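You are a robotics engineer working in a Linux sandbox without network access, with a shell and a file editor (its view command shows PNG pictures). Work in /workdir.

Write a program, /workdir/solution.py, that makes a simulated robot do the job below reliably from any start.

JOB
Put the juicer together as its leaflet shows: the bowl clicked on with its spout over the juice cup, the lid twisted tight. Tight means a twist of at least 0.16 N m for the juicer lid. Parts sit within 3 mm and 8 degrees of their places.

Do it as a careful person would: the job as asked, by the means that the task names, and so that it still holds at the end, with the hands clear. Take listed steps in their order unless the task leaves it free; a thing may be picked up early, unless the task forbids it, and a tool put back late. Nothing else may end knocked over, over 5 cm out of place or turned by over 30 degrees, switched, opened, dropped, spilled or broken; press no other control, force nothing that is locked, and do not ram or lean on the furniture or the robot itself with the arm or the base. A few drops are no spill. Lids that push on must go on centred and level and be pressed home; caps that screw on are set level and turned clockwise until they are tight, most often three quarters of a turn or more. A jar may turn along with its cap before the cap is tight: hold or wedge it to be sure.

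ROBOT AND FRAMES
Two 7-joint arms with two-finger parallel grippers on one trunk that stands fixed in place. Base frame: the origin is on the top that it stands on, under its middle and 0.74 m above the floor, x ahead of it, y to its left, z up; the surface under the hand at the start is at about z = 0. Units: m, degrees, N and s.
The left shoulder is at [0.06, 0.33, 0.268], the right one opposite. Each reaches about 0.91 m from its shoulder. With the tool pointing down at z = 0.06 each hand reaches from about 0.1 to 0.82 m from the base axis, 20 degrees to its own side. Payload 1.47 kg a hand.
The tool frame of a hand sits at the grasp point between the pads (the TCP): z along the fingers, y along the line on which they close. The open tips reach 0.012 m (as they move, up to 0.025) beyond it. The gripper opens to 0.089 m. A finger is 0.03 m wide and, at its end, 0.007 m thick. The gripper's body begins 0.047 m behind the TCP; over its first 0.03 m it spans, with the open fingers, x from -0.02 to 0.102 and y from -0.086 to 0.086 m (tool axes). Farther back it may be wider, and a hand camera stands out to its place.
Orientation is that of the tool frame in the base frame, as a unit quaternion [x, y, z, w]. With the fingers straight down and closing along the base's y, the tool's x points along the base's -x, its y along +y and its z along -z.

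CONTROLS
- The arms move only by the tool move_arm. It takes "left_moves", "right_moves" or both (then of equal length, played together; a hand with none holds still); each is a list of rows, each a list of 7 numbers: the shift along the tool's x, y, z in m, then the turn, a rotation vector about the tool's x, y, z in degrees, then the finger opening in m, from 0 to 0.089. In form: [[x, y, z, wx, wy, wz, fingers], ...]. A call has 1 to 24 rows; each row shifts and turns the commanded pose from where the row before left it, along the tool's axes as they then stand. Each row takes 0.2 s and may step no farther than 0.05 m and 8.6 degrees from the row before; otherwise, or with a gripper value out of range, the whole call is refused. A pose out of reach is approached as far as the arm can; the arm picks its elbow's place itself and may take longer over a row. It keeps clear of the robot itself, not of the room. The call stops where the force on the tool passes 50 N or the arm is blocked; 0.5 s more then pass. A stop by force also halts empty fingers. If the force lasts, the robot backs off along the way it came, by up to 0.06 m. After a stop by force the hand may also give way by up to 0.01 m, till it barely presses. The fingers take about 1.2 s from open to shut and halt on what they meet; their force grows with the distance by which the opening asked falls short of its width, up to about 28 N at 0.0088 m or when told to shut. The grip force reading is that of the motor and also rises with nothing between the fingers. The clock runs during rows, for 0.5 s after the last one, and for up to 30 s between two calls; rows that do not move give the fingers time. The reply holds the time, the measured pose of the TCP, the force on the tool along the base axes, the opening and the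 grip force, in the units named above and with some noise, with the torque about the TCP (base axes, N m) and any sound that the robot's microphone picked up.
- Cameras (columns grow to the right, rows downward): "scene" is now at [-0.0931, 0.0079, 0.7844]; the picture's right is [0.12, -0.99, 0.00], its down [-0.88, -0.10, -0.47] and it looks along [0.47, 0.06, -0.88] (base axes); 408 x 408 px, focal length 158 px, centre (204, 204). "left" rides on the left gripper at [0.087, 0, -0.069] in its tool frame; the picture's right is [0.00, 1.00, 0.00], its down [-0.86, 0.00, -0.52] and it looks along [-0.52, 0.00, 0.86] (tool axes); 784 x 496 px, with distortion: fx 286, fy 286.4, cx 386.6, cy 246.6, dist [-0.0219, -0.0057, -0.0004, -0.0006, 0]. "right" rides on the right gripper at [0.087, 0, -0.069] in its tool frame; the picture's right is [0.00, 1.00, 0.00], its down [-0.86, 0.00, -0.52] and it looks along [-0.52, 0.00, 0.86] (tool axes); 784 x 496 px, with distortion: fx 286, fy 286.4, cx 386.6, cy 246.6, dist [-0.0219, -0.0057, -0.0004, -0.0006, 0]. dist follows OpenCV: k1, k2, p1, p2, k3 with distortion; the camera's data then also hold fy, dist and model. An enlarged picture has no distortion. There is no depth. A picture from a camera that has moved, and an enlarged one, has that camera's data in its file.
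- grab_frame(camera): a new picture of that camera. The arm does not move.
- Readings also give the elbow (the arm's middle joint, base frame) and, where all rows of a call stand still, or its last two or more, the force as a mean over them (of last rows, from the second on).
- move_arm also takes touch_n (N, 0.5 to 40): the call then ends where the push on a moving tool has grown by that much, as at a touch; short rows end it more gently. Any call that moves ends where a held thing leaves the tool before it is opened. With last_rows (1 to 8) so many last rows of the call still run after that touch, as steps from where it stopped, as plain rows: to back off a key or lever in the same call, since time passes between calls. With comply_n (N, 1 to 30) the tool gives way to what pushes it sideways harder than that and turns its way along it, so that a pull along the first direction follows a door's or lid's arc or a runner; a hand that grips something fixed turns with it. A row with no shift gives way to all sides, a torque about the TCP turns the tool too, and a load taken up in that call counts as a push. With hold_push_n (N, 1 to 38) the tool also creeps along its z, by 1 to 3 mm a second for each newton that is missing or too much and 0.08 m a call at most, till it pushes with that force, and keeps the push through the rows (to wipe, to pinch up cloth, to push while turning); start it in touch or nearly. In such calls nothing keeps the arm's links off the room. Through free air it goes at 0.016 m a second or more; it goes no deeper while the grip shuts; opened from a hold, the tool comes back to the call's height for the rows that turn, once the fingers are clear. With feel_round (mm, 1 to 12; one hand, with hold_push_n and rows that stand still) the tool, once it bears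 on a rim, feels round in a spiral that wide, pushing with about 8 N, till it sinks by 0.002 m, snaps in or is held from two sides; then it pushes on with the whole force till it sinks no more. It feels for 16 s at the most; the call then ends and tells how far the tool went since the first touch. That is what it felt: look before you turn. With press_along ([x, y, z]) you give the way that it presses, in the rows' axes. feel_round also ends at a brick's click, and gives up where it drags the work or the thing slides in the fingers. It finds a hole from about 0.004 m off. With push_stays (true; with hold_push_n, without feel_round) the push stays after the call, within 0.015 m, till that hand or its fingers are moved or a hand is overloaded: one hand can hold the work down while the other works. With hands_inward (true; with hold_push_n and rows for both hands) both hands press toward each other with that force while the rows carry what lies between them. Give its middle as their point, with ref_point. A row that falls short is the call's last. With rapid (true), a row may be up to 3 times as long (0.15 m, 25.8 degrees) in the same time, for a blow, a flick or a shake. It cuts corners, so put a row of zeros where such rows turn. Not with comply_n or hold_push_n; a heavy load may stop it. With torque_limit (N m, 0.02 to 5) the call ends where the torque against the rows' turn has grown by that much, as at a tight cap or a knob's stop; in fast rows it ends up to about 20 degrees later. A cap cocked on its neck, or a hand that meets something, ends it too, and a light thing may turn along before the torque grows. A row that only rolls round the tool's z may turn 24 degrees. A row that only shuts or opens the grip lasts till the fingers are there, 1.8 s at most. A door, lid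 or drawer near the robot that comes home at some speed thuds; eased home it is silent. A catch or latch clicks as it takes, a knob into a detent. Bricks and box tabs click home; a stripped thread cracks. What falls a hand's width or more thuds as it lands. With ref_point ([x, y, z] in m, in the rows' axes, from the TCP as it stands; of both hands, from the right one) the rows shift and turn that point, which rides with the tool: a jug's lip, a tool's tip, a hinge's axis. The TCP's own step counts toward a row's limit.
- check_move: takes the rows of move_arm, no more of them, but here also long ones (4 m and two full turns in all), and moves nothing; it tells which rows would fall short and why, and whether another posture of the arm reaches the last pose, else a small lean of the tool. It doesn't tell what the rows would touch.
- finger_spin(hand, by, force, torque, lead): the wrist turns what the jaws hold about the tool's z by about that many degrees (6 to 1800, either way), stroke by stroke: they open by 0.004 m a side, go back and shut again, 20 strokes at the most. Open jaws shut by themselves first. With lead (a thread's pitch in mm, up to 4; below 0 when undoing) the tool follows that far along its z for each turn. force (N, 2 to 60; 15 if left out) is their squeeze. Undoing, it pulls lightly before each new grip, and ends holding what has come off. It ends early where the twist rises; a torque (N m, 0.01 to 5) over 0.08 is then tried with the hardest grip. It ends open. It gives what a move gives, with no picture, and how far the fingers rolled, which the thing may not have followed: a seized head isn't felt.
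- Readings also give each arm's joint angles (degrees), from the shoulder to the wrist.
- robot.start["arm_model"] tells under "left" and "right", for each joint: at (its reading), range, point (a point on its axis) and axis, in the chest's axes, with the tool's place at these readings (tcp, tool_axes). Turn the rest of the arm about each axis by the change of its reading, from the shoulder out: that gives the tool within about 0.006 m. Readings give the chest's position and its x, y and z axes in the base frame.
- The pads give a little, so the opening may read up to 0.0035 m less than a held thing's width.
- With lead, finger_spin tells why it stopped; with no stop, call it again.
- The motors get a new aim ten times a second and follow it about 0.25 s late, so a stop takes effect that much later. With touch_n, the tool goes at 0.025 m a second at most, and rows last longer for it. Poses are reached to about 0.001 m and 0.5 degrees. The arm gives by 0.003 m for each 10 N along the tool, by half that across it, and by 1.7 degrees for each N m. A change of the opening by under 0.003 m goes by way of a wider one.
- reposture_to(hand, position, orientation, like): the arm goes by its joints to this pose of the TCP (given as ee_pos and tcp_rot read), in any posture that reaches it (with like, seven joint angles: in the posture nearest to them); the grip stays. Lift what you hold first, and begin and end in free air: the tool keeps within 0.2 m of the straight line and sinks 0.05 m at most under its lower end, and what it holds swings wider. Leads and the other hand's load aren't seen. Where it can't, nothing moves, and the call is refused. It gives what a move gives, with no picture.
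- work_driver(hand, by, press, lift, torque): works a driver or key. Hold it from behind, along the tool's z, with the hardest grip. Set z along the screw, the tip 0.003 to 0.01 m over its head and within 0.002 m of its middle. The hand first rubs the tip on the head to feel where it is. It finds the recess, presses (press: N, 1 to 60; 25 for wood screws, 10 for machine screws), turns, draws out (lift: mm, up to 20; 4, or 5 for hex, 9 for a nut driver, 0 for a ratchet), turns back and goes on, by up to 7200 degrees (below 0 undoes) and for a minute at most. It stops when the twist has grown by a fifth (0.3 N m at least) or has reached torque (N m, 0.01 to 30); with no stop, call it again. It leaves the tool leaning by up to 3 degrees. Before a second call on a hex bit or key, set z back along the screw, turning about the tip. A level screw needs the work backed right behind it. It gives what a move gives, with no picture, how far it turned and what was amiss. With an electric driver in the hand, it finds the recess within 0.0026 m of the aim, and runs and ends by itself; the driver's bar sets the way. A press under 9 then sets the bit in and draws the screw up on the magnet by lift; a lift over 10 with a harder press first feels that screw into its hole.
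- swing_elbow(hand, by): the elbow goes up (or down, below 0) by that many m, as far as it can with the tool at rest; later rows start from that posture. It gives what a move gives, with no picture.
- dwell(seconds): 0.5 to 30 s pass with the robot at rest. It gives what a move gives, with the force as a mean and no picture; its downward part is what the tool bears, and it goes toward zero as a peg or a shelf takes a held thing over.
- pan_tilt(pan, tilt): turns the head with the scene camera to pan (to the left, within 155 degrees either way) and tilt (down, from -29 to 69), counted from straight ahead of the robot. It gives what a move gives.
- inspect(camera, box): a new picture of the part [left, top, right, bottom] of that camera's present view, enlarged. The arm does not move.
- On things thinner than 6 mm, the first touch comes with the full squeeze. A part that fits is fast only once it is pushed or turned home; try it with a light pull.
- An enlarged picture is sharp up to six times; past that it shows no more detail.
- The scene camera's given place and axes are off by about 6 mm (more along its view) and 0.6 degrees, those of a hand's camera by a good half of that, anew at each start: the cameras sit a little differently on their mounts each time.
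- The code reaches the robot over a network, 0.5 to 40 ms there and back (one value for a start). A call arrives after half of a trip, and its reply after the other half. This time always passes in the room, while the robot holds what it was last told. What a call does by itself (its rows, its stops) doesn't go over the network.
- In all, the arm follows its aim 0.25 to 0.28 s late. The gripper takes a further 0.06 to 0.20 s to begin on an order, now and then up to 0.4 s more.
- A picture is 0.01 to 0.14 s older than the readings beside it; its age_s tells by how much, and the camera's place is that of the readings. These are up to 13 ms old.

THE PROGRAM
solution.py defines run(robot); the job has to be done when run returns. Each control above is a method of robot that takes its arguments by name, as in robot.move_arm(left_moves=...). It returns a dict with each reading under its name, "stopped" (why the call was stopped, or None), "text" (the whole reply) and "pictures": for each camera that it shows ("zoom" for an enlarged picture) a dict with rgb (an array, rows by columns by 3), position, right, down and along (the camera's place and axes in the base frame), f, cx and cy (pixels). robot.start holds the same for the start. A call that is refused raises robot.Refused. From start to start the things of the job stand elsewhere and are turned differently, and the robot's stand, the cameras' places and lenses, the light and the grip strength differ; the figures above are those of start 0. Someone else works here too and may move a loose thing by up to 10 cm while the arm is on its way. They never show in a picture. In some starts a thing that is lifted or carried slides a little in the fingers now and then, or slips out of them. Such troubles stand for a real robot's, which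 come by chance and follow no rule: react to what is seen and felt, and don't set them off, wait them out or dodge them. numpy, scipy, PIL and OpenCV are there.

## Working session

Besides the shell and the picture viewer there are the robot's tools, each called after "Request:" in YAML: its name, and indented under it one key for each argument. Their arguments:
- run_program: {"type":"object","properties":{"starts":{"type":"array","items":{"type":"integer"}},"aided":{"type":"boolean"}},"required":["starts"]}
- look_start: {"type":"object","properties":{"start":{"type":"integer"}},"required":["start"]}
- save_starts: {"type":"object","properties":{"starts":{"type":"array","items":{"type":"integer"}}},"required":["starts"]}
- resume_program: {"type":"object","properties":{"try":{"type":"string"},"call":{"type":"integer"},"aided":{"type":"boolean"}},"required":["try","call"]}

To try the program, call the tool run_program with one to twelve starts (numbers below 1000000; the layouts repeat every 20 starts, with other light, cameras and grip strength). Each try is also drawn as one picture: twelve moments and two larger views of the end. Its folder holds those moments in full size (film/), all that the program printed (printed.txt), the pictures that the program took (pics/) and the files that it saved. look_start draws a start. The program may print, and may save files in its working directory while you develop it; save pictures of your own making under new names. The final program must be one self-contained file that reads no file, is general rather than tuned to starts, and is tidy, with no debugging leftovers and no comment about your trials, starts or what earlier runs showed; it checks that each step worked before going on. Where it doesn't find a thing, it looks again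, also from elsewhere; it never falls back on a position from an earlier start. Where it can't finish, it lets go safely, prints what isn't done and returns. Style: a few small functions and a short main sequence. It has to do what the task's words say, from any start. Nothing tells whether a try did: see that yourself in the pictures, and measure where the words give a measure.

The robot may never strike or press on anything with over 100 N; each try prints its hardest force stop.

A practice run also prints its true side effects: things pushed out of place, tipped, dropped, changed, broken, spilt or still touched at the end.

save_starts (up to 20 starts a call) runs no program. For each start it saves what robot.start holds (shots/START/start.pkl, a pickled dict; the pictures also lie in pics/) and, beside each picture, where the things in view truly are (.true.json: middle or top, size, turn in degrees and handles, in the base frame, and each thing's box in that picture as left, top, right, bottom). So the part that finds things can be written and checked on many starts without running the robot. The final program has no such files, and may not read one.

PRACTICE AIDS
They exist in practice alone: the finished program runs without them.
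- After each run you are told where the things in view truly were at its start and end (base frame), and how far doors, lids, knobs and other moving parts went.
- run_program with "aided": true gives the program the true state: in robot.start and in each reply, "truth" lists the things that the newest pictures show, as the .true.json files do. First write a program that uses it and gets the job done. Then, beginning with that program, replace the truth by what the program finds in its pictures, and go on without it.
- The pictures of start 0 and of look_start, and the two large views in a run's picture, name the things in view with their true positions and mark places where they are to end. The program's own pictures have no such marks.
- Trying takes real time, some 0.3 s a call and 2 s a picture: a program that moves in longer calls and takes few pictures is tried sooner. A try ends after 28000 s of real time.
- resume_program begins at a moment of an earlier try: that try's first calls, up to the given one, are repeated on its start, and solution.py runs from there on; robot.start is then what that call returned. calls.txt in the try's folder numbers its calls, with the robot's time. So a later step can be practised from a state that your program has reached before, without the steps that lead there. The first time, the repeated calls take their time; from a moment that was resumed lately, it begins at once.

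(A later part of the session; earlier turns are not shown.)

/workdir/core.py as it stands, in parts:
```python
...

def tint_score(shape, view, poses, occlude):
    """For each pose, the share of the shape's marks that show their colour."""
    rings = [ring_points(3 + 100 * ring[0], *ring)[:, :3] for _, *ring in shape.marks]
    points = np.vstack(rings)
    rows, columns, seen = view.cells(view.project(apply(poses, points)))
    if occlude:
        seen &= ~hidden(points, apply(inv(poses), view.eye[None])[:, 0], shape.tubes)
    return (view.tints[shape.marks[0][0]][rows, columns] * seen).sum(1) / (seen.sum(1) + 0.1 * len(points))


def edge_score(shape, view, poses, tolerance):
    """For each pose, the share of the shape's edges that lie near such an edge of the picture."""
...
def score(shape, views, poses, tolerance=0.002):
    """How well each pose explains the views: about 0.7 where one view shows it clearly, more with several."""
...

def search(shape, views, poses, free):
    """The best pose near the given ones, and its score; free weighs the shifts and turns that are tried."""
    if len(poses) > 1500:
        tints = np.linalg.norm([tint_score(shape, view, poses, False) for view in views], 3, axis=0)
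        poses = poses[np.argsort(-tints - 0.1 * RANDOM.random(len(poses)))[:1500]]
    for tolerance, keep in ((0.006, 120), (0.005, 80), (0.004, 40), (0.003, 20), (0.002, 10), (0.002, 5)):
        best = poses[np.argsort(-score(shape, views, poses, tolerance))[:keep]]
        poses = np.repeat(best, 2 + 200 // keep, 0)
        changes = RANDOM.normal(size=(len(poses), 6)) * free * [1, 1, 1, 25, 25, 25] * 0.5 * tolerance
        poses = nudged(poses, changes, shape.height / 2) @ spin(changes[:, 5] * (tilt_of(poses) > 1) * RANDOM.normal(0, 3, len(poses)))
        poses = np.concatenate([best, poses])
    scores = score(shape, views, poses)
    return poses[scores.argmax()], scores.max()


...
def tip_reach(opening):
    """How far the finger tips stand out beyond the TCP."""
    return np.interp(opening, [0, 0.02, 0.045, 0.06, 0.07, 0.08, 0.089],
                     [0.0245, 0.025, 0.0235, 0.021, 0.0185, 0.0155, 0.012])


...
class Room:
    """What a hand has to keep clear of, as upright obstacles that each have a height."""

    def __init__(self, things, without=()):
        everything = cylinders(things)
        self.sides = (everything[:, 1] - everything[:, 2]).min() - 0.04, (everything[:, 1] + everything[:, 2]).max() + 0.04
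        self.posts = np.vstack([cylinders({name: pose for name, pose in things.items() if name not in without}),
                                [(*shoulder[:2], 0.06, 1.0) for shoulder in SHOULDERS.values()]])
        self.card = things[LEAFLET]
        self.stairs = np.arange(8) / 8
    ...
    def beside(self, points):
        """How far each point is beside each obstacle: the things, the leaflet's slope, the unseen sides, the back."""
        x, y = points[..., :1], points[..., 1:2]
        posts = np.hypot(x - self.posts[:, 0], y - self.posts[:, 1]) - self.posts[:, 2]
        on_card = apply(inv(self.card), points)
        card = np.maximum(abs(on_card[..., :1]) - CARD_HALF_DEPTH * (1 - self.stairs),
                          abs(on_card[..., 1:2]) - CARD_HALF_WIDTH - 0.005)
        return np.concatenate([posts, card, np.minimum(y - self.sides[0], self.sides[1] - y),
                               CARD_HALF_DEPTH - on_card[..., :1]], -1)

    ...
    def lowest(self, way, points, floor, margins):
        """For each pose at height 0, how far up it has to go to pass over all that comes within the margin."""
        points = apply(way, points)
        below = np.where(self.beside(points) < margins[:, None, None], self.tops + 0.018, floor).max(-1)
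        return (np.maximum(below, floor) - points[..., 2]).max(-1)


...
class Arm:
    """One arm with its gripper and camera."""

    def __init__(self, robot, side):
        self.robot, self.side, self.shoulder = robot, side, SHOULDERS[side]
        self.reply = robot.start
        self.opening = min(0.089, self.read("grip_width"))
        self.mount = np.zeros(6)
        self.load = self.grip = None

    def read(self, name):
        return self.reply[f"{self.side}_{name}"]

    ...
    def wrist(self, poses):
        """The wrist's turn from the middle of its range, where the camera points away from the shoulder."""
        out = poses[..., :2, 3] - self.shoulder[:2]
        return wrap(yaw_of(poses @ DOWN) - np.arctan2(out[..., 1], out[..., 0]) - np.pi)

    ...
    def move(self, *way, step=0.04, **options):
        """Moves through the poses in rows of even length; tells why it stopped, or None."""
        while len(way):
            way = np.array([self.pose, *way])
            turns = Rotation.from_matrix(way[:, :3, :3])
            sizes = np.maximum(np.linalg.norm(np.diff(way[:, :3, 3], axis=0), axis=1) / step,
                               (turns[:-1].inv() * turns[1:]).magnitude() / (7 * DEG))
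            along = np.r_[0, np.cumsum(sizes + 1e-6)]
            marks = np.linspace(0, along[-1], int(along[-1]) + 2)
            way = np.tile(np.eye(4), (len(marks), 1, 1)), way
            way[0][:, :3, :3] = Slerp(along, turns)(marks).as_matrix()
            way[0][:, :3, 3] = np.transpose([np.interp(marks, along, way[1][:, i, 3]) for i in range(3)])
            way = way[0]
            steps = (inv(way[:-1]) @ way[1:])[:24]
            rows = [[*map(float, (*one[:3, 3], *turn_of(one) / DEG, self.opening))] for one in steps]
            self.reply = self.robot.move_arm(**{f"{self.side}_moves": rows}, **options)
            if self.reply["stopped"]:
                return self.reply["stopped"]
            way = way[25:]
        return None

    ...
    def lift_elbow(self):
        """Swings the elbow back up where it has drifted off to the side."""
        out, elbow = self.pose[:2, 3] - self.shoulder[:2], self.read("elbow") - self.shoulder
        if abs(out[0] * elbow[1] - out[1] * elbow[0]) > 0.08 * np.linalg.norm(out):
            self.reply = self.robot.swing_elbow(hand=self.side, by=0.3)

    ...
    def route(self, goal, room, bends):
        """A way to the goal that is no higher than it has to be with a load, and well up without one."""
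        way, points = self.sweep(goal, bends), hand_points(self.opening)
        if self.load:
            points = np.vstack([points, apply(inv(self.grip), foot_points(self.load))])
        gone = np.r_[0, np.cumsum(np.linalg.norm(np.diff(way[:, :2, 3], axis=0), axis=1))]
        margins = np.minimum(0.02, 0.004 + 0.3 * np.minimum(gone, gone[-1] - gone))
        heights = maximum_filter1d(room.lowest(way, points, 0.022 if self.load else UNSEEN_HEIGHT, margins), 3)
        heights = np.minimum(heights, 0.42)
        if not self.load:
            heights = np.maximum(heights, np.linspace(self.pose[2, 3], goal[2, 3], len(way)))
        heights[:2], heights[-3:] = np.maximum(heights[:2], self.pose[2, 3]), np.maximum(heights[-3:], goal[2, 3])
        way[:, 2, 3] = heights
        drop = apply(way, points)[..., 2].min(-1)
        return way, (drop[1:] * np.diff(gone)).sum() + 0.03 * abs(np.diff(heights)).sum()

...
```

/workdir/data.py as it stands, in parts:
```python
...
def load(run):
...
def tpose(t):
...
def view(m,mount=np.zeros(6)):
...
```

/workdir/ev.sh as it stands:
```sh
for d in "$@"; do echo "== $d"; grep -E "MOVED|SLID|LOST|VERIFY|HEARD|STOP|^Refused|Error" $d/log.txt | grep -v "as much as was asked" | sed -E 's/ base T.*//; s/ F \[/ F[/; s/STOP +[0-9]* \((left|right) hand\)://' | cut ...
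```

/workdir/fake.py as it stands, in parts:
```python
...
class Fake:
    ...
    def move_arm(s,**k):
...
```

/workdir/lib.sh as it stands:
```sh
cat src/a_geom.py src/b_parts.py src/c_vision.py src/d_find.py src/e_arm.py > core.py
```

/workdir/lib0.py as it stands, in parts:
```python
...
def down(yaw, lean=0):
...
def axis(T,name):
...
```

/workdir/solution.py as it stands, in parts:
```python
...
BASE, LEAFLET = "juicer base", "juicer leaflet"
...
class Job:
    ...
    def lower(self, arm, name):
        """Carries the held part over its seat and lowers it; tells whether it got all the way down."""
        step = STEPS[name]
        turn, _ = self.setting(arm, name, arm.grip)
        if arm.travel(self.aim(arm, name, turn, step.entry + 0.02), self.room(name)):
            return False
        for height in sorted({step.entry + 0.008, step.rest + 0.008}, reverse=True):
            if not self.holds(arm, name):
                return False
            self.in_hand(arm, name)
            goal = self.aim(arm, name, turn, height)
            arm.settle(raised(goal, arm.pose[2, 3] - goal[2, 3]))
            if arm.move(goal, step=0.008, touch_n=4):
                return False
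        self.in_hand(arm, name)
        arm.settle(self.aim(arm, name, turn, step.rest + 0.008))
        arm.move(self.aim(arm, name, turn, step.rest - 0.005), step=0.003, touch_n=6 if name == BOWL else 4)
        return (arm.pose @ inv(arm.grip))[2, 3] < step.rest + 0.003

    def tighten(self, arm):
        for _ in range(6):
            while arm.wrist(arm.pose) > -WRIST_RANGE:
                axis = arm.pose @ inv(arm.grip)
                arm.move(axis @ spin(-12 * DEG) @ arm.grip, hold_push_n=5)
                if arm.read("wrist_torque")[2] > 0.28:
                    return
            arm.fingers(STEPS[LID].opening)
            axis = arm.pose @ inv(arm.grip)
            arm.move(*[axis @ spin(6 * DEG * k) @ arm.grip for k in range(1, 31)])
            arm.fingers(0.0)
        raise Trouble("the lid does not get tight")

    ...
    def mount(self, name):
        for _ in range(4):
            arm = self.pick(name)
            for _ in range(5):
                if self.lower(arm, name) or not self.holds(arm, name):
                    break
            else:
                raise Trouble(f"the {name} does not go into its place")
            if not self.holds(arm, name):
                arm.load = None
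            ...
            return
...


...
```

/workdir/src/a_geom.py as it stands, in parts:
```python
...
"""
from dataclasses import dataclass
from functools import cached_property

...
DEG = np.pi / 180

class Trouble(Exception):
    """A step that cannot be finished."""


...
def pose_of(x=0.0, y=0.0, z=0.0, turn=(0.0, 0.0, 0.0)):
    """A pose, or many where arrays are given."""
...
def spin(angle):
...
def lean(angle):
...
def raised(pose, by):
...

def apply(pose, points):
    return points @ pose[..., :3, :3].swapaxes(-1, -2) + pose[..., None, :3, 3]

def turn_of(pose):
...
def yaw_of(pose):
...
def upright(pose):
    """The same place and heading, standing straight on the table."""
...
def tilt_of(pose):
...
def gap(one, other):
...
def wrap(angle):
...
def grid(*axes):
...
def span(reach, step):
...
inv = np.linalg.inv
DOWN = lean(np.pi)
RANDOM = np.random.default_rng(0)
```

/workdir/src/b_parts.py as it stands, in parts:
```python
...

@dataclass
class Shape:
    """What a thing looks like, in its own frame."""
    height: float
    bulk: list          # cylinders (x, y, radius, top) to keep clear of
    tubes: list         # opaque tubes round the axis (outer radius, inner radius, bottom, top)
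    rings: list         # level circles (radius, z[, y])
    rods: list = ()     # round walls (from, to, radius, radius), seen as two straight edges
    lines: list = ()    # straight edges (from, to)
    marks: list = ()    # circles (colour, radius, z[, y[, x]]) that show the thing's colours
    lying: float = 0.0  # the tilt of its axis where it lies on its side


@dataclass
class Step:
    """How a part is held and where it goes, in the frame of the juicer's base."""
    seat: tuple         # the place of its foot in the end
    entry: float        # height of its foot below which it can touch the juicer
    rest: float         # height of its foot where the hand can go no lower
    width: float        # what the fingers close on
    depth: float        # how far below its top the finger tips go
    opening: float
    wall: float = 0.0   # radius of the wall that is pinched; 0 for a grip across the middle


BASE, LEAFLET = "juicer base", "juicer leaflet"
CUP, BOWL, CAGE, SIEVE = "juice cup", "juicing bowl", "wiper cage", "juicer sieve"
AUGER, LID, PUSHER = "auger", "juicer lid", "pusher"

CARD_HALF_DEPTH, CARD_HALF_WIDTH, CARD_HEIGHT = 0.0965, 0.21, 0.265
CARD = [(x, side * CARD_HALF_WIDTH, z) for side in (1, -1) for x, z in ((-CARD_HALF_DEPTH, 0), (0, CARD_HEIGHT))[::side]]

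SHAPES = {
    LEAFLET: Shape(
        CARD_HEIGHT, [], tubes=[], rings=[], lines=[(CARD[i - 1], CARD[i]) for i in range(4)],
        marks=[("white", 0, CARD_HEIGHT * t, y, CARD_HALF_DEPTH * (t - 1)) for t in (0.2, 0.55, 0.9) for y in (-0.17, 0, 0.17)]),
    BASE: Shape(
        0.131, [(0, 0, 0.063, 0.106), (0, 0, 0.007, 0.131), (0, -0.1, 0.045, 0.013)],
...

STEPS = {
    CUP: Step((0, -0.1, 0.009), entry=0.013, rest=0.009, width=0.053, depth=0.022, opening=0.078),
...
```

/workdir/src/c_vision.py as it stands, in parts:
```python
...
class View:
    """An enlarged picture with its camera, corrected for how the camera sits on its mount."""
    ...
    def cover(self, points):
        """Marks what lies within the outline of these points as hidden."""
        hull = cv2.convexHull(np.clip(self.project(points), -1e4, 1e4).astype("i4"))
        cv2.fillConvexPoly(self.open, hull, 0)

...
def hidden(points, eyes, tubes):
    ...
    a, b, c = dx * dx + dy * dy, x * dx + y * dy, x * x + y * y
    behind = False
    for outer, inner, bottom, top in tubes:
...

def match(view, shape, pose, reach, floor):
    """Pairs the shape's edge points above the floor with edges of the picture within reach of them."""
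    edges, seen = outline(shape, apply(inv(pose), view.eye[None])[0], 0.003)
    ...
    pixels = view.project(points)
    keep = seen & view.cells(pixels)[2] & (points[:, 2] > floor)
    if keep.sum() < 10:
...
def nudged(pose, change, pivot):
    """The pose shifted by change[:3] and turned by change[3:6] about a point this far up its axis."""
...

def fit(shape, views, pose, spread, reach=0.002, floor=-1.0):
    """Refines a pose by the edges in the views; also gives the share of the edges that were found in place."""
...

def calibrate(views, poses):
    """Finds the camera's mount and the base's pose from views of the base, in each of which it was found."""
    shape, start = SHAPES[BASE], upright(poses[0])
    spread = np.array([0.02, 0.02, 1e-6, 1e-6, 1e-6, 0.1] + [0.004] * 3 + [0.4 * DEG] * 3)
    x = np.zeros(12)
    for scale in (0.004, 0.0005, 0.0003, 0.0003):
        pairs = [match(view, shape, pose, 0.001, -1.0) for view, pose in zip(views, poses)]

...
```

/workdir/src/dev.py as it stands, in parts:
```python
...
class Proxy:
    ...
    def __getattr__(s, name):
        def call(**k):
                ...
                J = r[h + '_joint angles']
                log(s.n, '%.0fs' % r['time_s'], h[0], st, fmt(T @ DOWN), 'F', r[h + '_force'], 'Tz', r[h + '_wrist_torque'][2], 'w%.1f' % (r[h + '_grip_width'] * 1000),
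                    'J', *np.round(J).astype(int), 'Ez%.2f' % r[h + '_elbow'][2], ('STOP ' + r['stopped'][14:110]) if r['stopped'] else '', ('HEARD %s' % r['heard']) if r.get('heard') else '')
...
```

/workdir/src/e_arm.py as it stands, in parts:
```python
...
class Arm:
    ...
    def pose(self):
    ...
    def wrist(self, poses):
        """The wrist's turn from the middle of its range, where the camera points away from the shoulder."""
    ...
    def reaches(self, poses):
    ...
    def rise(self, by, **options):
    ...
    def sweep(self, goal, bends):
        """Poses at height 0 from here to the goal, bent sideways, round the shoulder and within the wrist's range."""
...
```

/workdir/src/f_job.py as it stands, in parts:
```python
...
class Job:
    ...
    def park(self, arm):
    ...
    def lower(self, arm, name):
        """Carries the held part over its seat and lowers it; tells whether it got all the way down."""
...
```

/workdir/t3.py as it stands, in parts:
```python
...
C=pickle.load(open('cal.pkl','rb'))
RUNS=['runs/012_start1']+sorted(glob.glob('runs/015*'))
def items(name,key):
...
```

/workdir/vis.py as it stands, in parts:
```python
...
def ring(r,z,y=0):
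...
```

```bash
cd /workdir && sed -i 's/^    behind = False/    behind = np.zeros(dx.shape, bool)/' src/c_vision.py && bash lib.sh && python3 t8.py runs/015* runs/013* runs/012*
```

```text
_start2 leaf 11 y0 s0.58| base 13 y-1 s0.55| lid 5 s0.72| cage 6 s0.62| cup 5 s0.61| auge 7 s0.71| bowl 12 y3 s0.66| siev 7 s0.65| push 9 s0.69| 6s
_start3 leaf 25 y-0 s0.59 !!!| base 14 y2 s0.71| lid 4 s0.74| cage 2 s0.70| cup 4 s0.69| auge 2 s0.67| bowl 12 y1 s0.66| siev 3 s0.75| push 7 s0.74| 5s
_start4 leaf 40 y-0 s0.56 !!!| base 15 y-1 s0.63| lid 5 s0.71| cage 5 s0.71| cup 5 s0.68| auge 3 s0.63| bowl 6 y-9 s0.65| siev 4 s0.59| push 5 s0.72| 5s
_start5 leaf 13 y0 s0.59| base 11 y-2 s0.68| lid 6 s0.72| cage 6 s0.56| cup 4 s0.65| auge 7 s0.70| bowl 7 y-75 s0.60| siev 5 s0.63| push 5 s0.67| 6s
_start6 leaf 13 y1 s0.54| base 16 y-0 s0.64| lid 5 s0.73| cage 6 s0.73| cup 6 s0.72| auge 6 s0.66| bowl 3 y-2 s0.61| siev 2 s0.70| push 5 s0.71| 6s
_start7 leaf 8 y-0 s0.65| base 13 y2 s0.64| lid 14 s0.62| cage 5 s0.68| cup 6 s0.66| auge 3 s0.68| bowl 4 y-101 s0.38| siev 4 s0.66| push 17 s0.63| 6s
_start8 leaf 22 y0 s0.59 !!!| base 13 y-2 s0.71| lid 7 s0.73| cage 8 s0.64| cup 6 s0.64| auge 5 s0.61| bowl 3 y-0 s0.63| siev 7 s0.68| push 8 s0.69| 6s
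_start9 leaf 28 y-0 s0.59 !!!| base 12 y-0 s0.66| lid 6 s0.73| cage 6 s0.68| cup 4 s0.67| auge 3 s0.71| bowl 7 y1 s0.58| siev 3 s0.70| push 10 s0.61| 5s
_start2 leaf 8 y1 s0.57| base 13 y-1 s0.60| lid 7 s0.71| cage 6 s0.65| cup 6 s0.65| auge 7 s0.70| bowl 7 y-6 s0.64| siev 6 s0.67| push 9 s0.70| 5s
_start3 leaf 7 y-0 s0.56| base 13 y2 s0.77| lid 5 s0.71| cage 3 s0.70| cup 4 s0.70| auge 3 s0.62| bowl 3 y-2 s0.64| siev 3 s0.74| push 8 s0.78| 5s
_start4 leaf 29 y2 s0.50 !!!| base 18 y-151 s0.52| lid 6 s0.71| cage 5 s0.72| cup 4 s0.71| auge 13 s0.57| bowl 11 y-3 s0.62| siev 14 s0.58| push 5 s0.69| 4s
_start5 leaf 13 y0 s0.59| base 11 y-0 s0.69| lid 8 s0.70| cage 6 s0.63| cup 4 s0.66| auge 6 s0.68| bowl 8 y-2 s0.71| siev 5 s0.66| push 6 s0.69| 4s
_start6 leaf 14 y1 s0.54| base 17 y-2 s0.55| lid 5 s0.74| cage 6 s0.70| cup 7 s0.72| auge 5 s0.66| bowl 2 y-2 s0.67| siev 2 s0.69| push 5 s0.69| 5s
_start7 leaf 9 y0 s0.63| base 13 y2 s0.61| lid 15 s0.59| cage 6 s0.69| cup 7 s0.68| auge 3 s0.69| bowl 4 y-0 s0.65| siev 3 s0.66| push 16 s0.64| 5s
_start1 leaf 13 y-1 s0.58| base 15 y-23 s0.59| lid 6 s0.65| cage 8 s0.61| cup 9 s0.66| auge 10 s0.69| bowl 19 y1 s0.58| siev 6 s0.64| push 10 s0.55| 5s
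```

View /workdir/v/a.png

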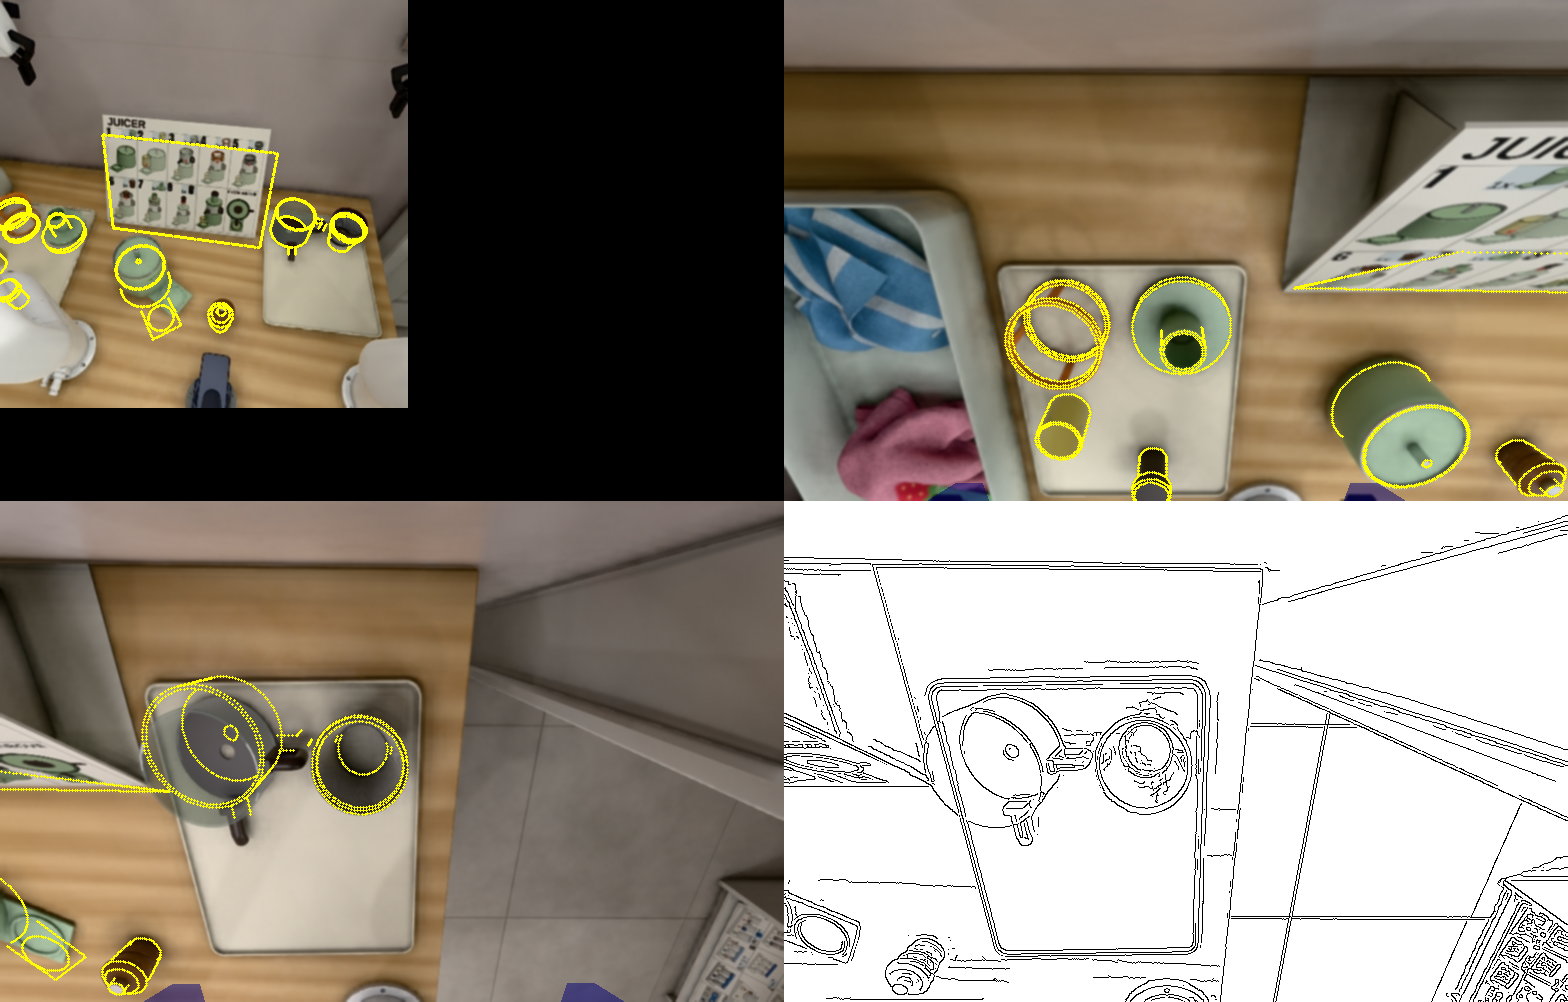

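```bash
cd /workdir && cat > t9.py <<'E'
from t3 import *
R={}
for run in RUNS:
    M=load(run); V=[view(m,C[run,m['cam']][0]) for m in M[1:3]]; T=pose_of(*M[2]['truth'][LEAFLET]['centre'][:2])
    for xt in np.arange(0,0.1,0.004):
      for zt in (0.255,0.26,0.265):
        c=[(-.0965,.21,0),(xt,.21,zt),(xt,-.21,zt),(-.0965,-.21,0)]
        S=Shape(0.05,[],[],[],lines=[(c[i-1],c[i]) for i in range(4)])
        R.setdefault((round(xt,3),zt),[]).append(sum(edge_score(S,v,T[None],0.002)[0] for v in V))
print(sorted(((round(np.mean(v),2),float(k[0]),k[1]) for k,v in R.items()),reverse=True)[:6])
print([ (load(r)[2]['truth'][LEAFLET]['yaw'],load(r)[2]['truth'][LEAFLET]['size']) for r in RUNS])
E
python3 t9.py
```

```text
[(np.float64(1.12), 0.048, 0.26), (np.float64(1.1), 0.052, 0.265), (np.float64(1.1), 0.044, 0.255), (np.float64(1.08), 0.048, 0.265), (np.float64(1.07), 0.032, 0.255), (np.float64(1.06), 0.036, 0.26)]
[(-90.0, [0.42, 0.193, 0.265]), (-90.0, [0.42, 0.193, 0.265]), (-90.0, [0.42, 0.193, 0.265]), (-90.0, [0.42, 0.193, 0.265]), (-90.0, [0.42, 0.193, 0.265]), (-90.0, [0.42, 0.193, 0.265]), (-90.0, [0.42, 0.193, 0.265]), (-90.0, [0.42, 0.193, 0.265]), (-90.0, [0.42, 0.193, 0.265])]
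```

```bash
cd /workdir && for r in 3 5 8; do echo == $r; grep -B3 -A2 "pop" runs/015_start$r/log.txt | sed -E 's/ J .* Ez[0-9.]*//; s/ base T.*//' | cut -c1-200; done; grep -h "snap" runs/015*/log.txt | sed -E 's/ J .* Ez[0-9.]*//' | cut -c1-170; python3 - <<'E'
import json,glob,numpy as np
for k in range(20):
    T={}
    for f in glob.glob(f'shots/{k}/pics/*.true.json'):
        d=json.load(open(f)); d=d if isinstance(d,list) else d.get('things',d)
        for t in d: T[t['name']]=t
    L=T['juicer leaflet']
    print(k,L['yaw'],[(n[:1],(np.array(T[n]['centre'][:2])-L['centre'][:2]).round(2).tolist(),T[n]['yaw']) for n in T if 'tray' in n],end=' ; ' if k%2==0 else '\n')
E
```

```text
== 3
217 254s l lower>settle (309.3 136.0 249.1 y-92 t0.5) F [0.6, -1.0, -1.1] Tz 0.0 w45.3  
218 255s l lower>settle (308.3 136.8 247.6 y-92 t0.5) F [0.4, 0.4, -0.5] Tz 0.03 w45.3  
219 256s l lower>settle (308.3 136.8 248.1 y-92 t0.5) F [0.1, 0.1, -1.7] Tz 0.01 w45.3  
220 258s l lower (308.6 136.9 235.6 y-92 t0.4) F [0.2, 0.5, -1.3] Tz 0.04 w45.3 STOP  5 (left hand): the force on the tool changed by as much as was asked; the commanded pose now li HEARD pop
221 258s l tighten (309.3 136.4 235.3 y-104 t0.4) F [-2.6, 2.1, 5.2] Tz 0.06 w45.3  HEARD snap
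222 259s l tighten (309.5 136.3 235.1 y-116 t0.4) F [-0.7, 1.3, 3.9] Tz 0.03 w45.3  
== 5
203 236s l lower>settle (326.8 188.7 248.7 y-81 t0.2) F [0.9, -0.4, -1.0] Tz 0.0 w45.7  
204 237s l lower>settle (325.7 188.5 248.4 y-81 t0.2) F [0.1, -0.7, -0.8] Tz 0.01 w45.7  
205 238s l lower>settle (325.9 187.4 249.3 y-80 t0.3) F [-0.3, 0.0, 0.0] Tz -0.02 w45.7  
206 239s l lower (325.7 188.7 240.0 y-81 t0.3) F [0.3, -1.0, -1.9] Tz 0.03 w45.7 STOP  5 (left hand): the force on the tool changed by as much as was asked; the commanded pose now li HEARD pop
207 240s l tighten (325.8 188.6 239.7 y-93 t0.2) F [-0.5, 1.8, 5.9] Tz 0.03 w45.7  
208 241s l tighten (325.9 188.7 239.6 y-105 t0.2) F [-0.5, -0.3, 3.9] Tz 0.03 w45.7  
== 8
278 305s l lower>settle (316.4 114.6 279.5 y141 t0.3) F [1.5, 1.9, 0.4] Tz 0.03 w49.1  
279 306s l lower>settle (316.4 114.7 279.4 y141 t0.3) F [1.9, 2.2, 1.2] Tz 0.0 w49.1  
280 306s l lower>settle (316.7 114.5 279.3 y141 t0.3) F [0.8, 4.0, 0.3] Tz 0.01 w49.1  
281 308s l lower (316.6 113.4 272.4 y141 t0.5) F [-0.4, 1.1, 0.6] Tz -0.02 w49.1 STOP  5 (left hand): the force on the tool changed by as much as was asked; the commanded pose now li HEARD pop
282 310s l release>fingers (315.9 111.3 272.5 y141 t0.5) F [0.2, -0.3, -0.1] Tz 0.01 w54.3  
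283 310s l release>fingers (315.9 111.3 272.5 y141 t0.5) F [-0.9, 0.3, -0.3] Tz 0.0 w64.6  
90 114s r lower (235.0 210.0 184.9 y-97 t0.2) F [0.2, 3.3, -2.2] Tz 0.02 w5.3 STOP  5 (right hand): the force on the tool changed by as much as was asked; the commanded p
116 139s l lower (276.5 104.0 210.7 y133 t0.5) F [0.6, 0.0, -0.4] Tz 0.0 w5.8 STOP  5 (left hand): the force on the tool changed by as much as was asked; the commanded po
221 258s l tighten (309.3 136.4 235.3 y-104 t0.4) F [-2.6, 2.1, 5.2] Tz 0.06 w45.3  HEARD snap
116 141s l lower (299.2 152.8 210.2 y144 t0.6) F [2.6, -1.8, -0.8] Tz -0.1 w6.1 STOP  5 (left hand): the force on the tool changed by as much as was asked; the commanded 
221 254s l tighten (326.2 188.4 236.2 y100 t0.2) F [1.6, -6.4, 4.1] Tz 0.23 w45.7  HEARD snap
83 104s r lower (249.8 45.1 185.1 y-139 t0.3) F [-6.2, -4.9, 0.9] Tz -0.11 w4.7 STOP  5 (right hand): the force on the tool changed by as much as was asked; the commanded
80 108s r lower (282.2 150.1 184.7 y-135 t0.3) F [2.7, -2.8, -1.1] Tz 0.05 w5.1 STOP  5 (right hand): the force on the tool changed by as much as was asked; the commanded
89 114s r lower (285.8 176.1 185.2 y164 t0.3) F [0.3, 3.7, -1.9] Tz -0.01 w4.8 STOP  4 (right hand): the force on the tool changed by as much as was asked; the commanded 
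0 -90.0 [('r', [-0.19, -0.38], -85.0)] ; 1 -90.0 [('r', [-0.16, -0.37], -89.0)]
2 -90.0 [('r', [-0.19, -0.36], -90.0), ('l', [-0.19, 0.36], -90.0)] ; 3 -90.0 [('r', [-0.19, -0.36], -90.0), ('l', [-0.19, 0.37], -92.0)]
4 -90.0 [('l', [-0.18, 0.36], -90.0)] ; 5 -90.0 [('l', [-0.19, 0.36], -90.0), ('r', [-0.18, -0.37], -89.0)]
6 -90.0 [('r', [-0.2, -0.4], -83.0)] ; 7 -90.0 [('r', [-0.15, -0.38], -95.0), ('l', [-0.18, 0.36], -90.0)]
8 -90.0 [('l', [-0.19, 0.37], -88.0), ('r', [-0.17, -0.36], -90.0)] ; 9 -90.0 [('r', [-0.19, -0.36], -90.0), ('l', [-0.17, 0.36], -90.0)]
10 -90.0 [('r', [-0.15, -0.38], -88.0)] ; 11 -90.0 [('r', [-0.19, -0.36], -90.0)]
12 -90.0 [('r', [-0.19, -0.38], -95.0)] ; 13 -90.0 [('r', [-0.19, -0.37], -89.0)]
14 -90.0 [('r', [-0.17, -0.38], -93.0), ('l', [-0.19, 0.36], -90.0)] ; 15 -90.0 [('r', [-0.19, -0.36], -90.0), ('l', [-0.19, 0.36], -90.0)]
16 -90.0 [('l', [-0.2, 0.37], -91.0), ('r', [-0.19, -0.36], -90.0)] ; 17 -90.0 [('r', [-0.19, -0.36], -90.0), ('l', [-0.2, 0.37], -90.0)]
18 -90.0 [('r', [-0.19, -0.36], -90.0), ('l', [-0.19, 0.36], -90.0)] ; 19 -90.0 [('r', [-0.22, -0.37], -89.0)]
```

```bash
cd /workdir && cat > x1.py <<'E'
def run(robot):
    job=Job(robot); job.things={LEAFLET: pose_of(0.5, 0.1), BASE: pose_of(0.3, 0.1)}
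    for arm in job.arms: arm.rise(0.40 - arm.pose[2, 3])
    for arm in job.arms: job.park(arm)
    arm=job.arms[0]; first=True; fails={}; R=[]
    for x,y in ((0.3,0.1),(0.27,0.33),(0.42,0.55),(0.35,-0.1)):
        az=np.arctan2(y-0.33,x-0.06)
        for b in (45,65):
            line='%.2f %.2f lean %d:'%(x,y,b)
            for cam in (1,-1):
                line+='  cam%+d '%cam
                for phi in range(0,360,45):
                    g=pose_of(x,y,0.06)@spin(az+phi*DEG+(np.pi if cam>0 else 0))@DOWN@lean(cam*b*DEG)
                    way=arm.sweep(g,(0,0))[3::4]; way[:,2,3]=np.linspace(0.42,0.2,len(way)); way=np.array([arm.pose,*way,g])
                    rows=[[*map(float,(*o[:3,3],*turn_of(o)/DEG,0.05))] for o in inv(way[:-1])@way[1:]]
                    r=robot.check_move(left_moves=rows)
                    if first: print({k:v for k,v in r.items()}); first=False
                    R.append((g,r['text'])); fails.setdefault(r['text'][:40],r['text'])
                    line+=' %d/%d%s%s'%(phi,arm.wrist(g)/DEG,'' if arm.reaches(g) else 'x','F' if 'short' in r['text'] and 'none' not in r['text'].lower() else '')
            print(line)
    import pickle; pickle.dump(R,open('R.pkl','wb'))
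    for t in list(fails.values())[:5]: print(t)
E
cat src/a_geom.py src/b_parts.py src/c_vision.py src/e_arm.py src/f_job.py x1.py > solution.py
```

```text
(no output)
```

Request:
run_program:
  starts: [0]

```text
start 0: the program ran to its end; ended at 19 s after 134 calls; force stops 0; side effects: none; picture: runs/016_start0/film.png
truly, at the start (base frame, m): juicer base middle [0.271, -0.068, 0.066], turned -114.0 degrees; wiper cage middle [0.26, 0.393, 0.042], turned 152.0 degrees; juicer sieve middle [0.412, -0.4, 0.043], turned -85.0 degrees; auger middle [0.219, -0.237, 0.043], turned 93.0 degrees; pusher middle [0.202, 0.509, 0.042], turned 73.0 degrees; juice cup middle [0.282, 0.111, 0.033], turned 53.0 degrees; juicing bowl middle [0.378, -0.281, 0.047], turned -85.0 degrees; juicer lid middle [0.403, 0.35, 0.041], turned -90.0 degrees; juicer leaflet middle [0.496, 0.05, 0.133], turned -90.0 degrees; right juicer tray middle [0.306, -0.333, 0.006], turned -85.0 degrees
truly, at the end (base frame, m): juicer base middle [0.271, -0.068, 0.066], turned -114.0 degrees; wiper cage middle [0.26, 0.393, 0.042], turned 152.0 degrees; juicer sieve middle [0.412, -0.4, 0.043], turned -85.0 degrees; auger middle [0.219, -0.237, 0.043], turned 93.0 degrees; pusher middle [0.202, 0.509, 0.042], turned 73.0 degrees; juice cup middle [0.282, 0.111, 0.033], turned 53.0 degrees; juicing bowl middle [0.378, -0.281, 0.047], turned -85.0 degrees; juicer lid middle [0.403, 0.35, 0.041], turned -90.0 degrees; right juicer tray middle [0.306, -0.333, 0.006], turned -85.0 degrees; left juicer tray middle [0.308, 0.415, 0.006], turned -90.0 degrees
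{'stopped': None, 'text': 'every row is in reach', 'every row is in reach': '', 'pictures': {}}
0.30 0.10 lean 45:  cam+1  0/0x 45/44 90/90 135/135x 180/179x 225/-135x 270/-90 315/-45  cam-1  0/-180x 45/-135x 90/-90 135/-45 180/0 225/44 270/90 315/135x
0.30 0.10 lean 65:  cam+1  0/0xF 45/44 90/90 135/135x 180/179x 225/-135x 270/-90 315/-45  cam-1  0/-180xF 45/-135x 90/-90 135/-45 180/0 225/44 270/90 315/135x
0.27 0.33 lean 45:  cam+1  0/0xF 45/45xF 90/90 135/134x 180/180x 225/-135x 270/-90 315/-45xF  cam-1  0/-180xF 45/-135xF 90/-90 135/-45 180/0 225/45 270/90 315/134xF
0.27 0.33 lean 65:  cam+1  0/0xF 45/45 90/90 135/135x 180/180x 225/-135x 270/-90 315/-45F  cam-1  0/-180xF 45/-135x 90/-90 135/-45 180/0 225/45 270/90 315/134xF
0.42 0.55 lean 45:  cam+1  0/0 45/45 90/90 135/135x 180/-180x 225/-135x 270/-90 315/-45  cam-1  0/-180x 45/-135x 90/-89 135/-45 180/0 225/45 270/90 315/135x
0.42 0.55 lean 65:  cam+1  0/0 45/45 90/90 135/135x 180/-180x 225/-135x 270/-90 315/-45  cam-1  0/-180xF 45/-135x 90/-89 135/-45 180/0 225/45 270/90 315/135x
0.35 -0.10 lean 45:  cam+1  0/0 45/45 90/90 135/134x 180/180xF 225/-135x 270/-90 315/-45  cam-1  0/-180x 45/-135x 90/-90 135/-45 180/0F 225/45 270/90 315/134x
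0.35 -0.10 lean 65:  cam+1  0/0 45/45 90/90 135/134xF 180/180xF 225/-135xF 270/-90 315/-45  cam-1  0/-180x 45/-135x 90/-90 135/-45xF 180/0xF 225/45xF 270/90 315/134x
every row is in reach
left hand would fall short: row 8, 9, 10, 11 (row 8: joint 4 at its end (1 is at the shoulder); short by 0.007 m and 1.0 degrees; another posture of the arm reaches the last pose)
left hand would fall short: row 9, 10, 11 (row 9: joint 4 at its end (1 is at the shoulder); short by 0.007 m and 4.0 degrees; another posture of the arm reaches the last pose)
left hand would fall short: row 11 (row 11: joint 2, 4 at its end (1 is at the shoulder); short by 0.071 m and 0.0 degrees; another posture of the arm reaches the last pose)
left hand would fall short: row 10, 11 (row 10: joint 2, 4 at its end (1 is at the shoulder); short by 0.031 m and 19.0 degrees; no clear posture reaches the last pose from here; it does with the tool turned by [-15.0, 21.0, -15.0] degrees about the base axes)
```

```bash
cd /workdir && cp -r src src_v1 && grep -h "left the tool" runs/01[35]*/log.txt | sed -E 's/ J .* Ez[0-9.]*//' | cut -c1-130 | head -8; python3 - <<'E'
s=open('src/a_geom.py').read()
s=s.replace('''class Trouble(Exception):
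    """A step that cannot be finished."""
''','''class Mishap(Exception):
    """Something went wrong that another attempt can make good."""


class Trouble(Exception):
    """The job cannot be finished."""
''')
s=s.replace("from dataclasses import dataclass\n","from contextlib import suppress\nfrom dataclasses import dataclass, replace\n")
s=s.replace('''def apply(''','''def backed(pose, by):
    """A tool pose drawn back along the fingers."""
    return pose @ pose_of(z=-by)


def apply(''')
s=s.replace("RANDOM =","TURNS = spin(np.arange(0, 360, 10) * DEG)\nRANDOM =")
open('src/a_geom.py','w').write(s)

s=open('src/b_parts.py').read()
a=s.index('@dataclass\nclass Step'); b=s.index('BASE, LEAFLET =')
s=s[:a]+'''@dataclass
class Site:
    """A place where the fingers can close on a part."""
    z: float            # how far up the part the finger tips lie
    width: float
    leans: tuple        # angles between the fingers and the part's axis, in degrees; 0 is from its top
    wall: float = 0.0   # radius of the wall that is pinched; 0 for a grip across the middle

    @property
    def opening(self):
        return self.width + 0.025


@dataclass
class Step:
    """Where a part goes, in the frame of the juicer's base, and how it is held."""
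    seat: tuple         # the place of its foot in the end
    entry: float        # height of its foot below which it can touch the juicer
    rest: float         # height of its foot where the hand can go no lower
    sites: list         # it is put in by the first; the others serve to stand it up


'''+s[b:]
s=s.replace('''CARD_HALF_DEPTH, CARD_HALF_WIDTH, CARD_HEIGHT = 0.0965, 0.21, 0.265
CARD = [(x, side * CARD_HALF_WIDTH, z) for side in (1, -1) for x, z in ((-CARD_HALF_DEPTH, 0), (0, CARD_HEIGHT))[::side]]
''','''CARD_FRONT, CARD_RIDGE, CARD_BACK, CARD_SIDE, CARD_HEIGHT = -0.0965, 0.049, 0.0965, 0.21, 0.263
CARD = [(CARD_FRONT, CARD_SIDE, 0), (CARD_RIDGE, CARD_SIDE, CARD_HEIGHT),
        (CARD_RIDGE, -CARD_SIDE, CARD_HEIGHT), (CARD_FRONT, -CARD_SIDE, 0)]
''')
s=s.replace('''marks=[("white", 0, CARD_HEIGHT * t, y, CARD_HALF_DEPTH * (t - 1)) for t in (0.2, 0.55, 0.9) for y in (-0.17, 0, 0.17)]),''','''marks=[("white", 0, CARD_HEIGHT * t, y, CARD_FRONT + t * (CARD_RIDGE - CARD_FRONT))
               for t in (0.1, 0.5, 0.9) for y in (-0.19, 0, 0.19)]),''')
a=s.index('STEPS = {')
s=s[:a]+'''STRAIGHT, SLANTED, FROM_FOOT = (0, 10), (30, 40, 50, 60, 75, 90), (110, 125, 135, 150)
RIM, FOOT_RIM = (35, 45, 55), (125, 135, 145)

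STEPS = {
    CUP: Step((0, -0.1, 0.009), 0.013, 0.009, [Site(0.044, 0.053, STRAIGHT), Site(0.035, 0.053, SLANTED + FROM_FOOT)]),
    BOWL: Step((0, 0, 0.100), 0.131, 0.100, [Site(0.060, 0.0055, STRAIGHT, 0.0505), Site(0.063, 0.007, RIM, 0.0505)]),
    CAGE: Step((0, 0, 0.104), 0.185, 0.123, [Site(0.062, 0.006, STRAIGHT, 0.046), Site(0.059, 0.006, RIM, 0.046),
                                             Site(0.016, 0.006, FOOT_RIM, 0.046)]),
    SIEVE: Step((0, 0, 0.104), 0.185, 0.120, [Site(0.065, 0.006, STRAIGHT, 0.0415), Site(0.062, 0.006, RIM, 0.0415),
                                              Site(0.013, 0.007, FOOT_RIM, 0.028)]),
    AUGER: Step((0, 0, 0.104), 0.185, 0.104, [Site(0.067, 0.0175, STRAIGHT), Site(0.05, 0.052, SLANTED),
                                              Site(0.02, 0.047, FROM_FOOT)]),
    LID: Step((0, 0, 0.173), 0.185, 0.177, [Site(0.039, 0.046, STRAIGHT), Site(0.052, 0.046, SLANTED),
                                            Site(0.010, 0.005, FOOT_RIM, 0.0545)]),
    PUSHER: Step((0, 0, 0.187), 0.247, 0.187, [Site(0.062, 0.048, STRAIGHT), Site(0.066, 0.048, SLANTED),
                                               Site(0.018, 0.038, FROM_FOOT)]),
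}


def crown(name):
    """What shows of a part once it is in the juicer."""
    shape = SHAPES[name]
    if name not in (CAGE, SIEVE, AUGER, PUSHER):
        return shape
    return replace(shape, rods=(), rings=[ring for ring in shape.rings if ring[1] > 0.055],
                   marks=[mark for mark in shape.marks if mark[2] > 0.055])


def hull(name):
    """Points round a part, in its own frame."""
    around = [(np.cos(angle), np.sin(angle)) for angle in np.arange(0, 360, 20) * DEG]
    points = [(radius * c, radius * s, z) for radius, _, *ends in SHAPES[name].tubes for z in ends for c, s in around]
    points += [(x + radius * c, y + radius * s, z)
               for x, y, radius, top in SHAPES[name].bulk if x or y for z in (0, top) for c, s in around[::3]]
    return np.array(points)
'''
open('src/b_parts.py','w').write(s)

s=open('src/c_vision.py').read()
s=s.replace('''def match(view, shape, pose, reach, floor):
    """Pairs the shape's edge points above the floor with''','''def match(view, shape, pose, reach):
    """Pairs the shape's edge points with''').replace(" & (points[:, 2] > floor)","").replace("reach=0.002, floor=-1.0","reach=0.0015").replace("reach, floor)","reach)").replace("0.001, -1.0)","0.001)")
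s=s.replace("hull = cv2.convexHull","border = cv2.convexHull").replace("self.open, hull, 0","self.open, border, 0")
s=s.replace('''    shape, start = SHAPES[BASE], upright(poses[0])
''','''    shape = SHAPES[BASE]
    start = upright(poses[score(shape, views, np.array(poses), 0.004).argmax()])
    poses = [pose @ spin(yaw_of(start) - yaw_of(pose)) for pose in poses]
''')
a=s.index('def calibrate'); cal=s[a:]; s=s[:a]
open('src/c_vision.py','w').write(s)

s=open('src/d_find.py').read()
a=s.index('def search')
s=s[:a]+'''def jittered(shape, poses, sizes):
    """The poses shifted and turned at random by about these six sizes, some also spun about their axis."""
    spins = RANDOM.uniform(-np.pi, np.pi, len(poses)) * RANDOM.choice([0, 0.03, 1], len(poses)) * bool(shape.rings)
    return nudged(poses, RANDOM.normal(size=(len(poses), 6)) * sizes, shape.height / 2) @ spin(spins)


def search(shape, views, poses, free, finest=0.002):
    """The best pose near the given ones, and its score; free weighs the shifts and turns that are tried."""
    if len(poses) > 1500:
        tints = np.linalg.norm([tint_score(shape, view, poses, False) for view in views], 3, axis=0)
        poses = poses[np.argsort(-tints - 0.1 * RANDOM.random(len(poses)))[:1500]]
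    for tolerance, keep in zip(np.geomspace(0.006, finest, 8), (120, 80, 50, 30, 20, 12, 8, 5)):
        best = poses[np.argsort(-score(shape, views, poses, tolerance))[:keep]]
        sizes = 0.5 * tolerance * np.multiply(free, [1, 1, 1, *[2 / shape.height] * 3])
        poses = np.concatenate([best, jittered(shape, np.repeat(best, 2 + 200 // keep, 0), sizes)])
    scores = score(shape, views, poses)
    return poses[scores.argmax()], scores.max()


def aligned(name, pose, like):
    """A round part's pose, spun about its axis to be nearest to another."""
    return pose if name in (BASE, BOWL) else pose @ spin(-yaw_of(inv(like) @ pose))


def measure(name, shape, view, expected, seeds, spread):
    """A part's pose in a close view, as expected or near one of the seeds, and the share of its edges in place."""
    free = np.minimum(1, np.divide(spread, [0.002] * 3 + [0.05] * 3))
    found, _ = search(shape, [view], seeds, free, 0.0008)
    (near, near_share), (far, far_share) = (fit(shape, [view], pose, spread) for pose in (expected, found))
    return (near, near_share) if near_share > far_share - 0.02 else (aligned(name, far, expected), far_share)


def resting(name, tilt):
    """The pose of a part that rests on the table over the origin with its axis tilted so."""
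    pose = lean(tilt) @ pose_of(z=-SHAPES[name].height / 2)
    return raised(pose, -apply(pose, hull(name))[..., 2].min(-1))


def strewn(stances, middle, reach, count):
    """Random poses in these stances within reach (x, y) of the middle, with any heading."""
    x, y, heading, roll = RANDOM.uniform(-1, 1, (4, count))
    stances = np.resize(stances, (count, 4, 4))
    return pose_of(middle[0] + reach[0] * x, middle[1] + reach[1] * y) @ spin(np.pi * heading) @ stances @ spin(np.pi * roll)


def find_loose(name, views):
    """Searches the table for a part, standing or fallen over; gives its pose and the score."""
    best = None, 0.0
    for tilt in (0.0, SHAPES[name].lying, np.pi, np.linspace(0, np.pi, 40)):
        poses = strewn(raised(resting(name, tilt), 0.002), *TABLE, 60000 if np.any(tilt) else 30000)
        pose, value = search(SHAPES[name], views, poses, TUMBLED if np.ndim(tilt) else FLAT)
        if value > best[1] + 0.02:
            best = pose, value
        if best[1] > 0.56:
            break
    return best


def find_leaflet(views):
    x, y, heading = RANDOM.uniform(-1, 1, (3, 4000))
    return search(SHAPES[LEAFLET], views, pose_of(0.52 + 0.15 * x, 0.1 + 0.25 * y) @ spin(0.15 * heading), (1, 1, 0, 0, 0, 0.5))


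'''+cal
s=s.replace('''def tint_score''','''TABLE = (0.35, 0.08), (0.29, 0.66)      # middle and half size of the area that is searched
FLAT, TUMBLED = (1, 1, 0.15, 0, 0, 1), (1,) * 6


def tint_score''',1)
open('src/d_find.py','w').write(s)
E
cat > src/e_arm.py <<'E'
# ---------------------------------------------------------------- keeping clear

SHOULDERS = {"left": np.array([0.06, 0.33, 0.268]), "right": np.array([0.06, -0.33, 0.268])}
ROBOT_POSTS = [(0.06, 0.33, 0.065, 1.0), (0.06, -0.33, 0.065, 1.0), (0.0, 0.0, 0.07, 1.0)]
UNSEEN_HEIGHT = 0.13    # taken for whatever stands beyond the outermost things


def tip_reach(opening):
    """How far the finger tips stand out beyond the TCP."""
    return np.interp(opening, [0, 0.02, 0.045, 0.06, 0.07, 0.08, 0.089],
                     [0.0245, 0.025, 0.0235, 0.021, 0.0185, 0.0155, 0.012])


def finger_points(opening, side):
    tip, pad = tip_reach(opening), opening / 2
    profile = [(pad, tip), (pad + 0.0065, tip), (pad + 0.013, tip - 0.01), (pad + 0.022, -0.018),
               (0.045 + 0.45 * opening, -0.04), (pad, tip - 0.04)]
    return np.array([(x, side * y, z) for y, z in profile for x in (-0.015, 0, 0.015)])


def hand_points(opening):
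    """Points on the outside of fingers, body, camera and wrist, in the tool frame."""
    body = grid([-0.03, 0, 0.035], [-0.053, 0, 0.053], [-0.047, -0.1])
    camera = grid([0.05, 0.07, 0.107], [-0.02, 0, 0.02], [-0.056, -0.1])
    wrist = grid([-0.045, 0.045], [-0.045, 0.045], [-0.17, -0.25])
    return np.vstack([finger_points(opening, 1), finger_points(opening, -1), body, camera, wrist])


def posts(name, pose):
    """Rows (x, y, radius, top) of upright cylinders that cover a thing."""
    tilt = tilt_of(pose)
    rows = []
    for x, y, radius, top in SHAPES[name].bulk:
        for z in (top,) if tilt < 0.2 else (0.2 * top, 0.8 * top):
            place = apply(pose, np.array([[x, y, z]]))[0]
            rows.append((*place[:2], radius, place[2] + radius * np.sin(tilt) + (tilt >= 0.2) * 0.2 * top * abs(np.cos(tilt))))
    return rows


class Room:
    """What a hand has to keep clear of, as upright obstacles that each have a height."""

    def __init__(self, things, sides):
        self.posts = np.array(ROBOT_POSTS + [row for name, pose in things.items() for row in posts(name, pose)])
        self.card, self.sides = things.get(LEAFLET, pose_of(x=2.0)), sides
        self.stairs = np.arange(8) / 8
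        self.tops = np.r_[self.posts[:, 3], CARD_HEIGHT * (self.stairs + 1 / 8), UNSEEN_HEIGHT, 1.0]

    def beside(self, points):
        """How far each point is beside each obstacle: the things, the leaflet's slope, the unseen sides, the back."""
        x, y = points[..., :1], points[..., 1:2]
        things = np.hypot(x - self.posts[:, 0], y - self.posts[:, 1]) - self.posts[:, 2]
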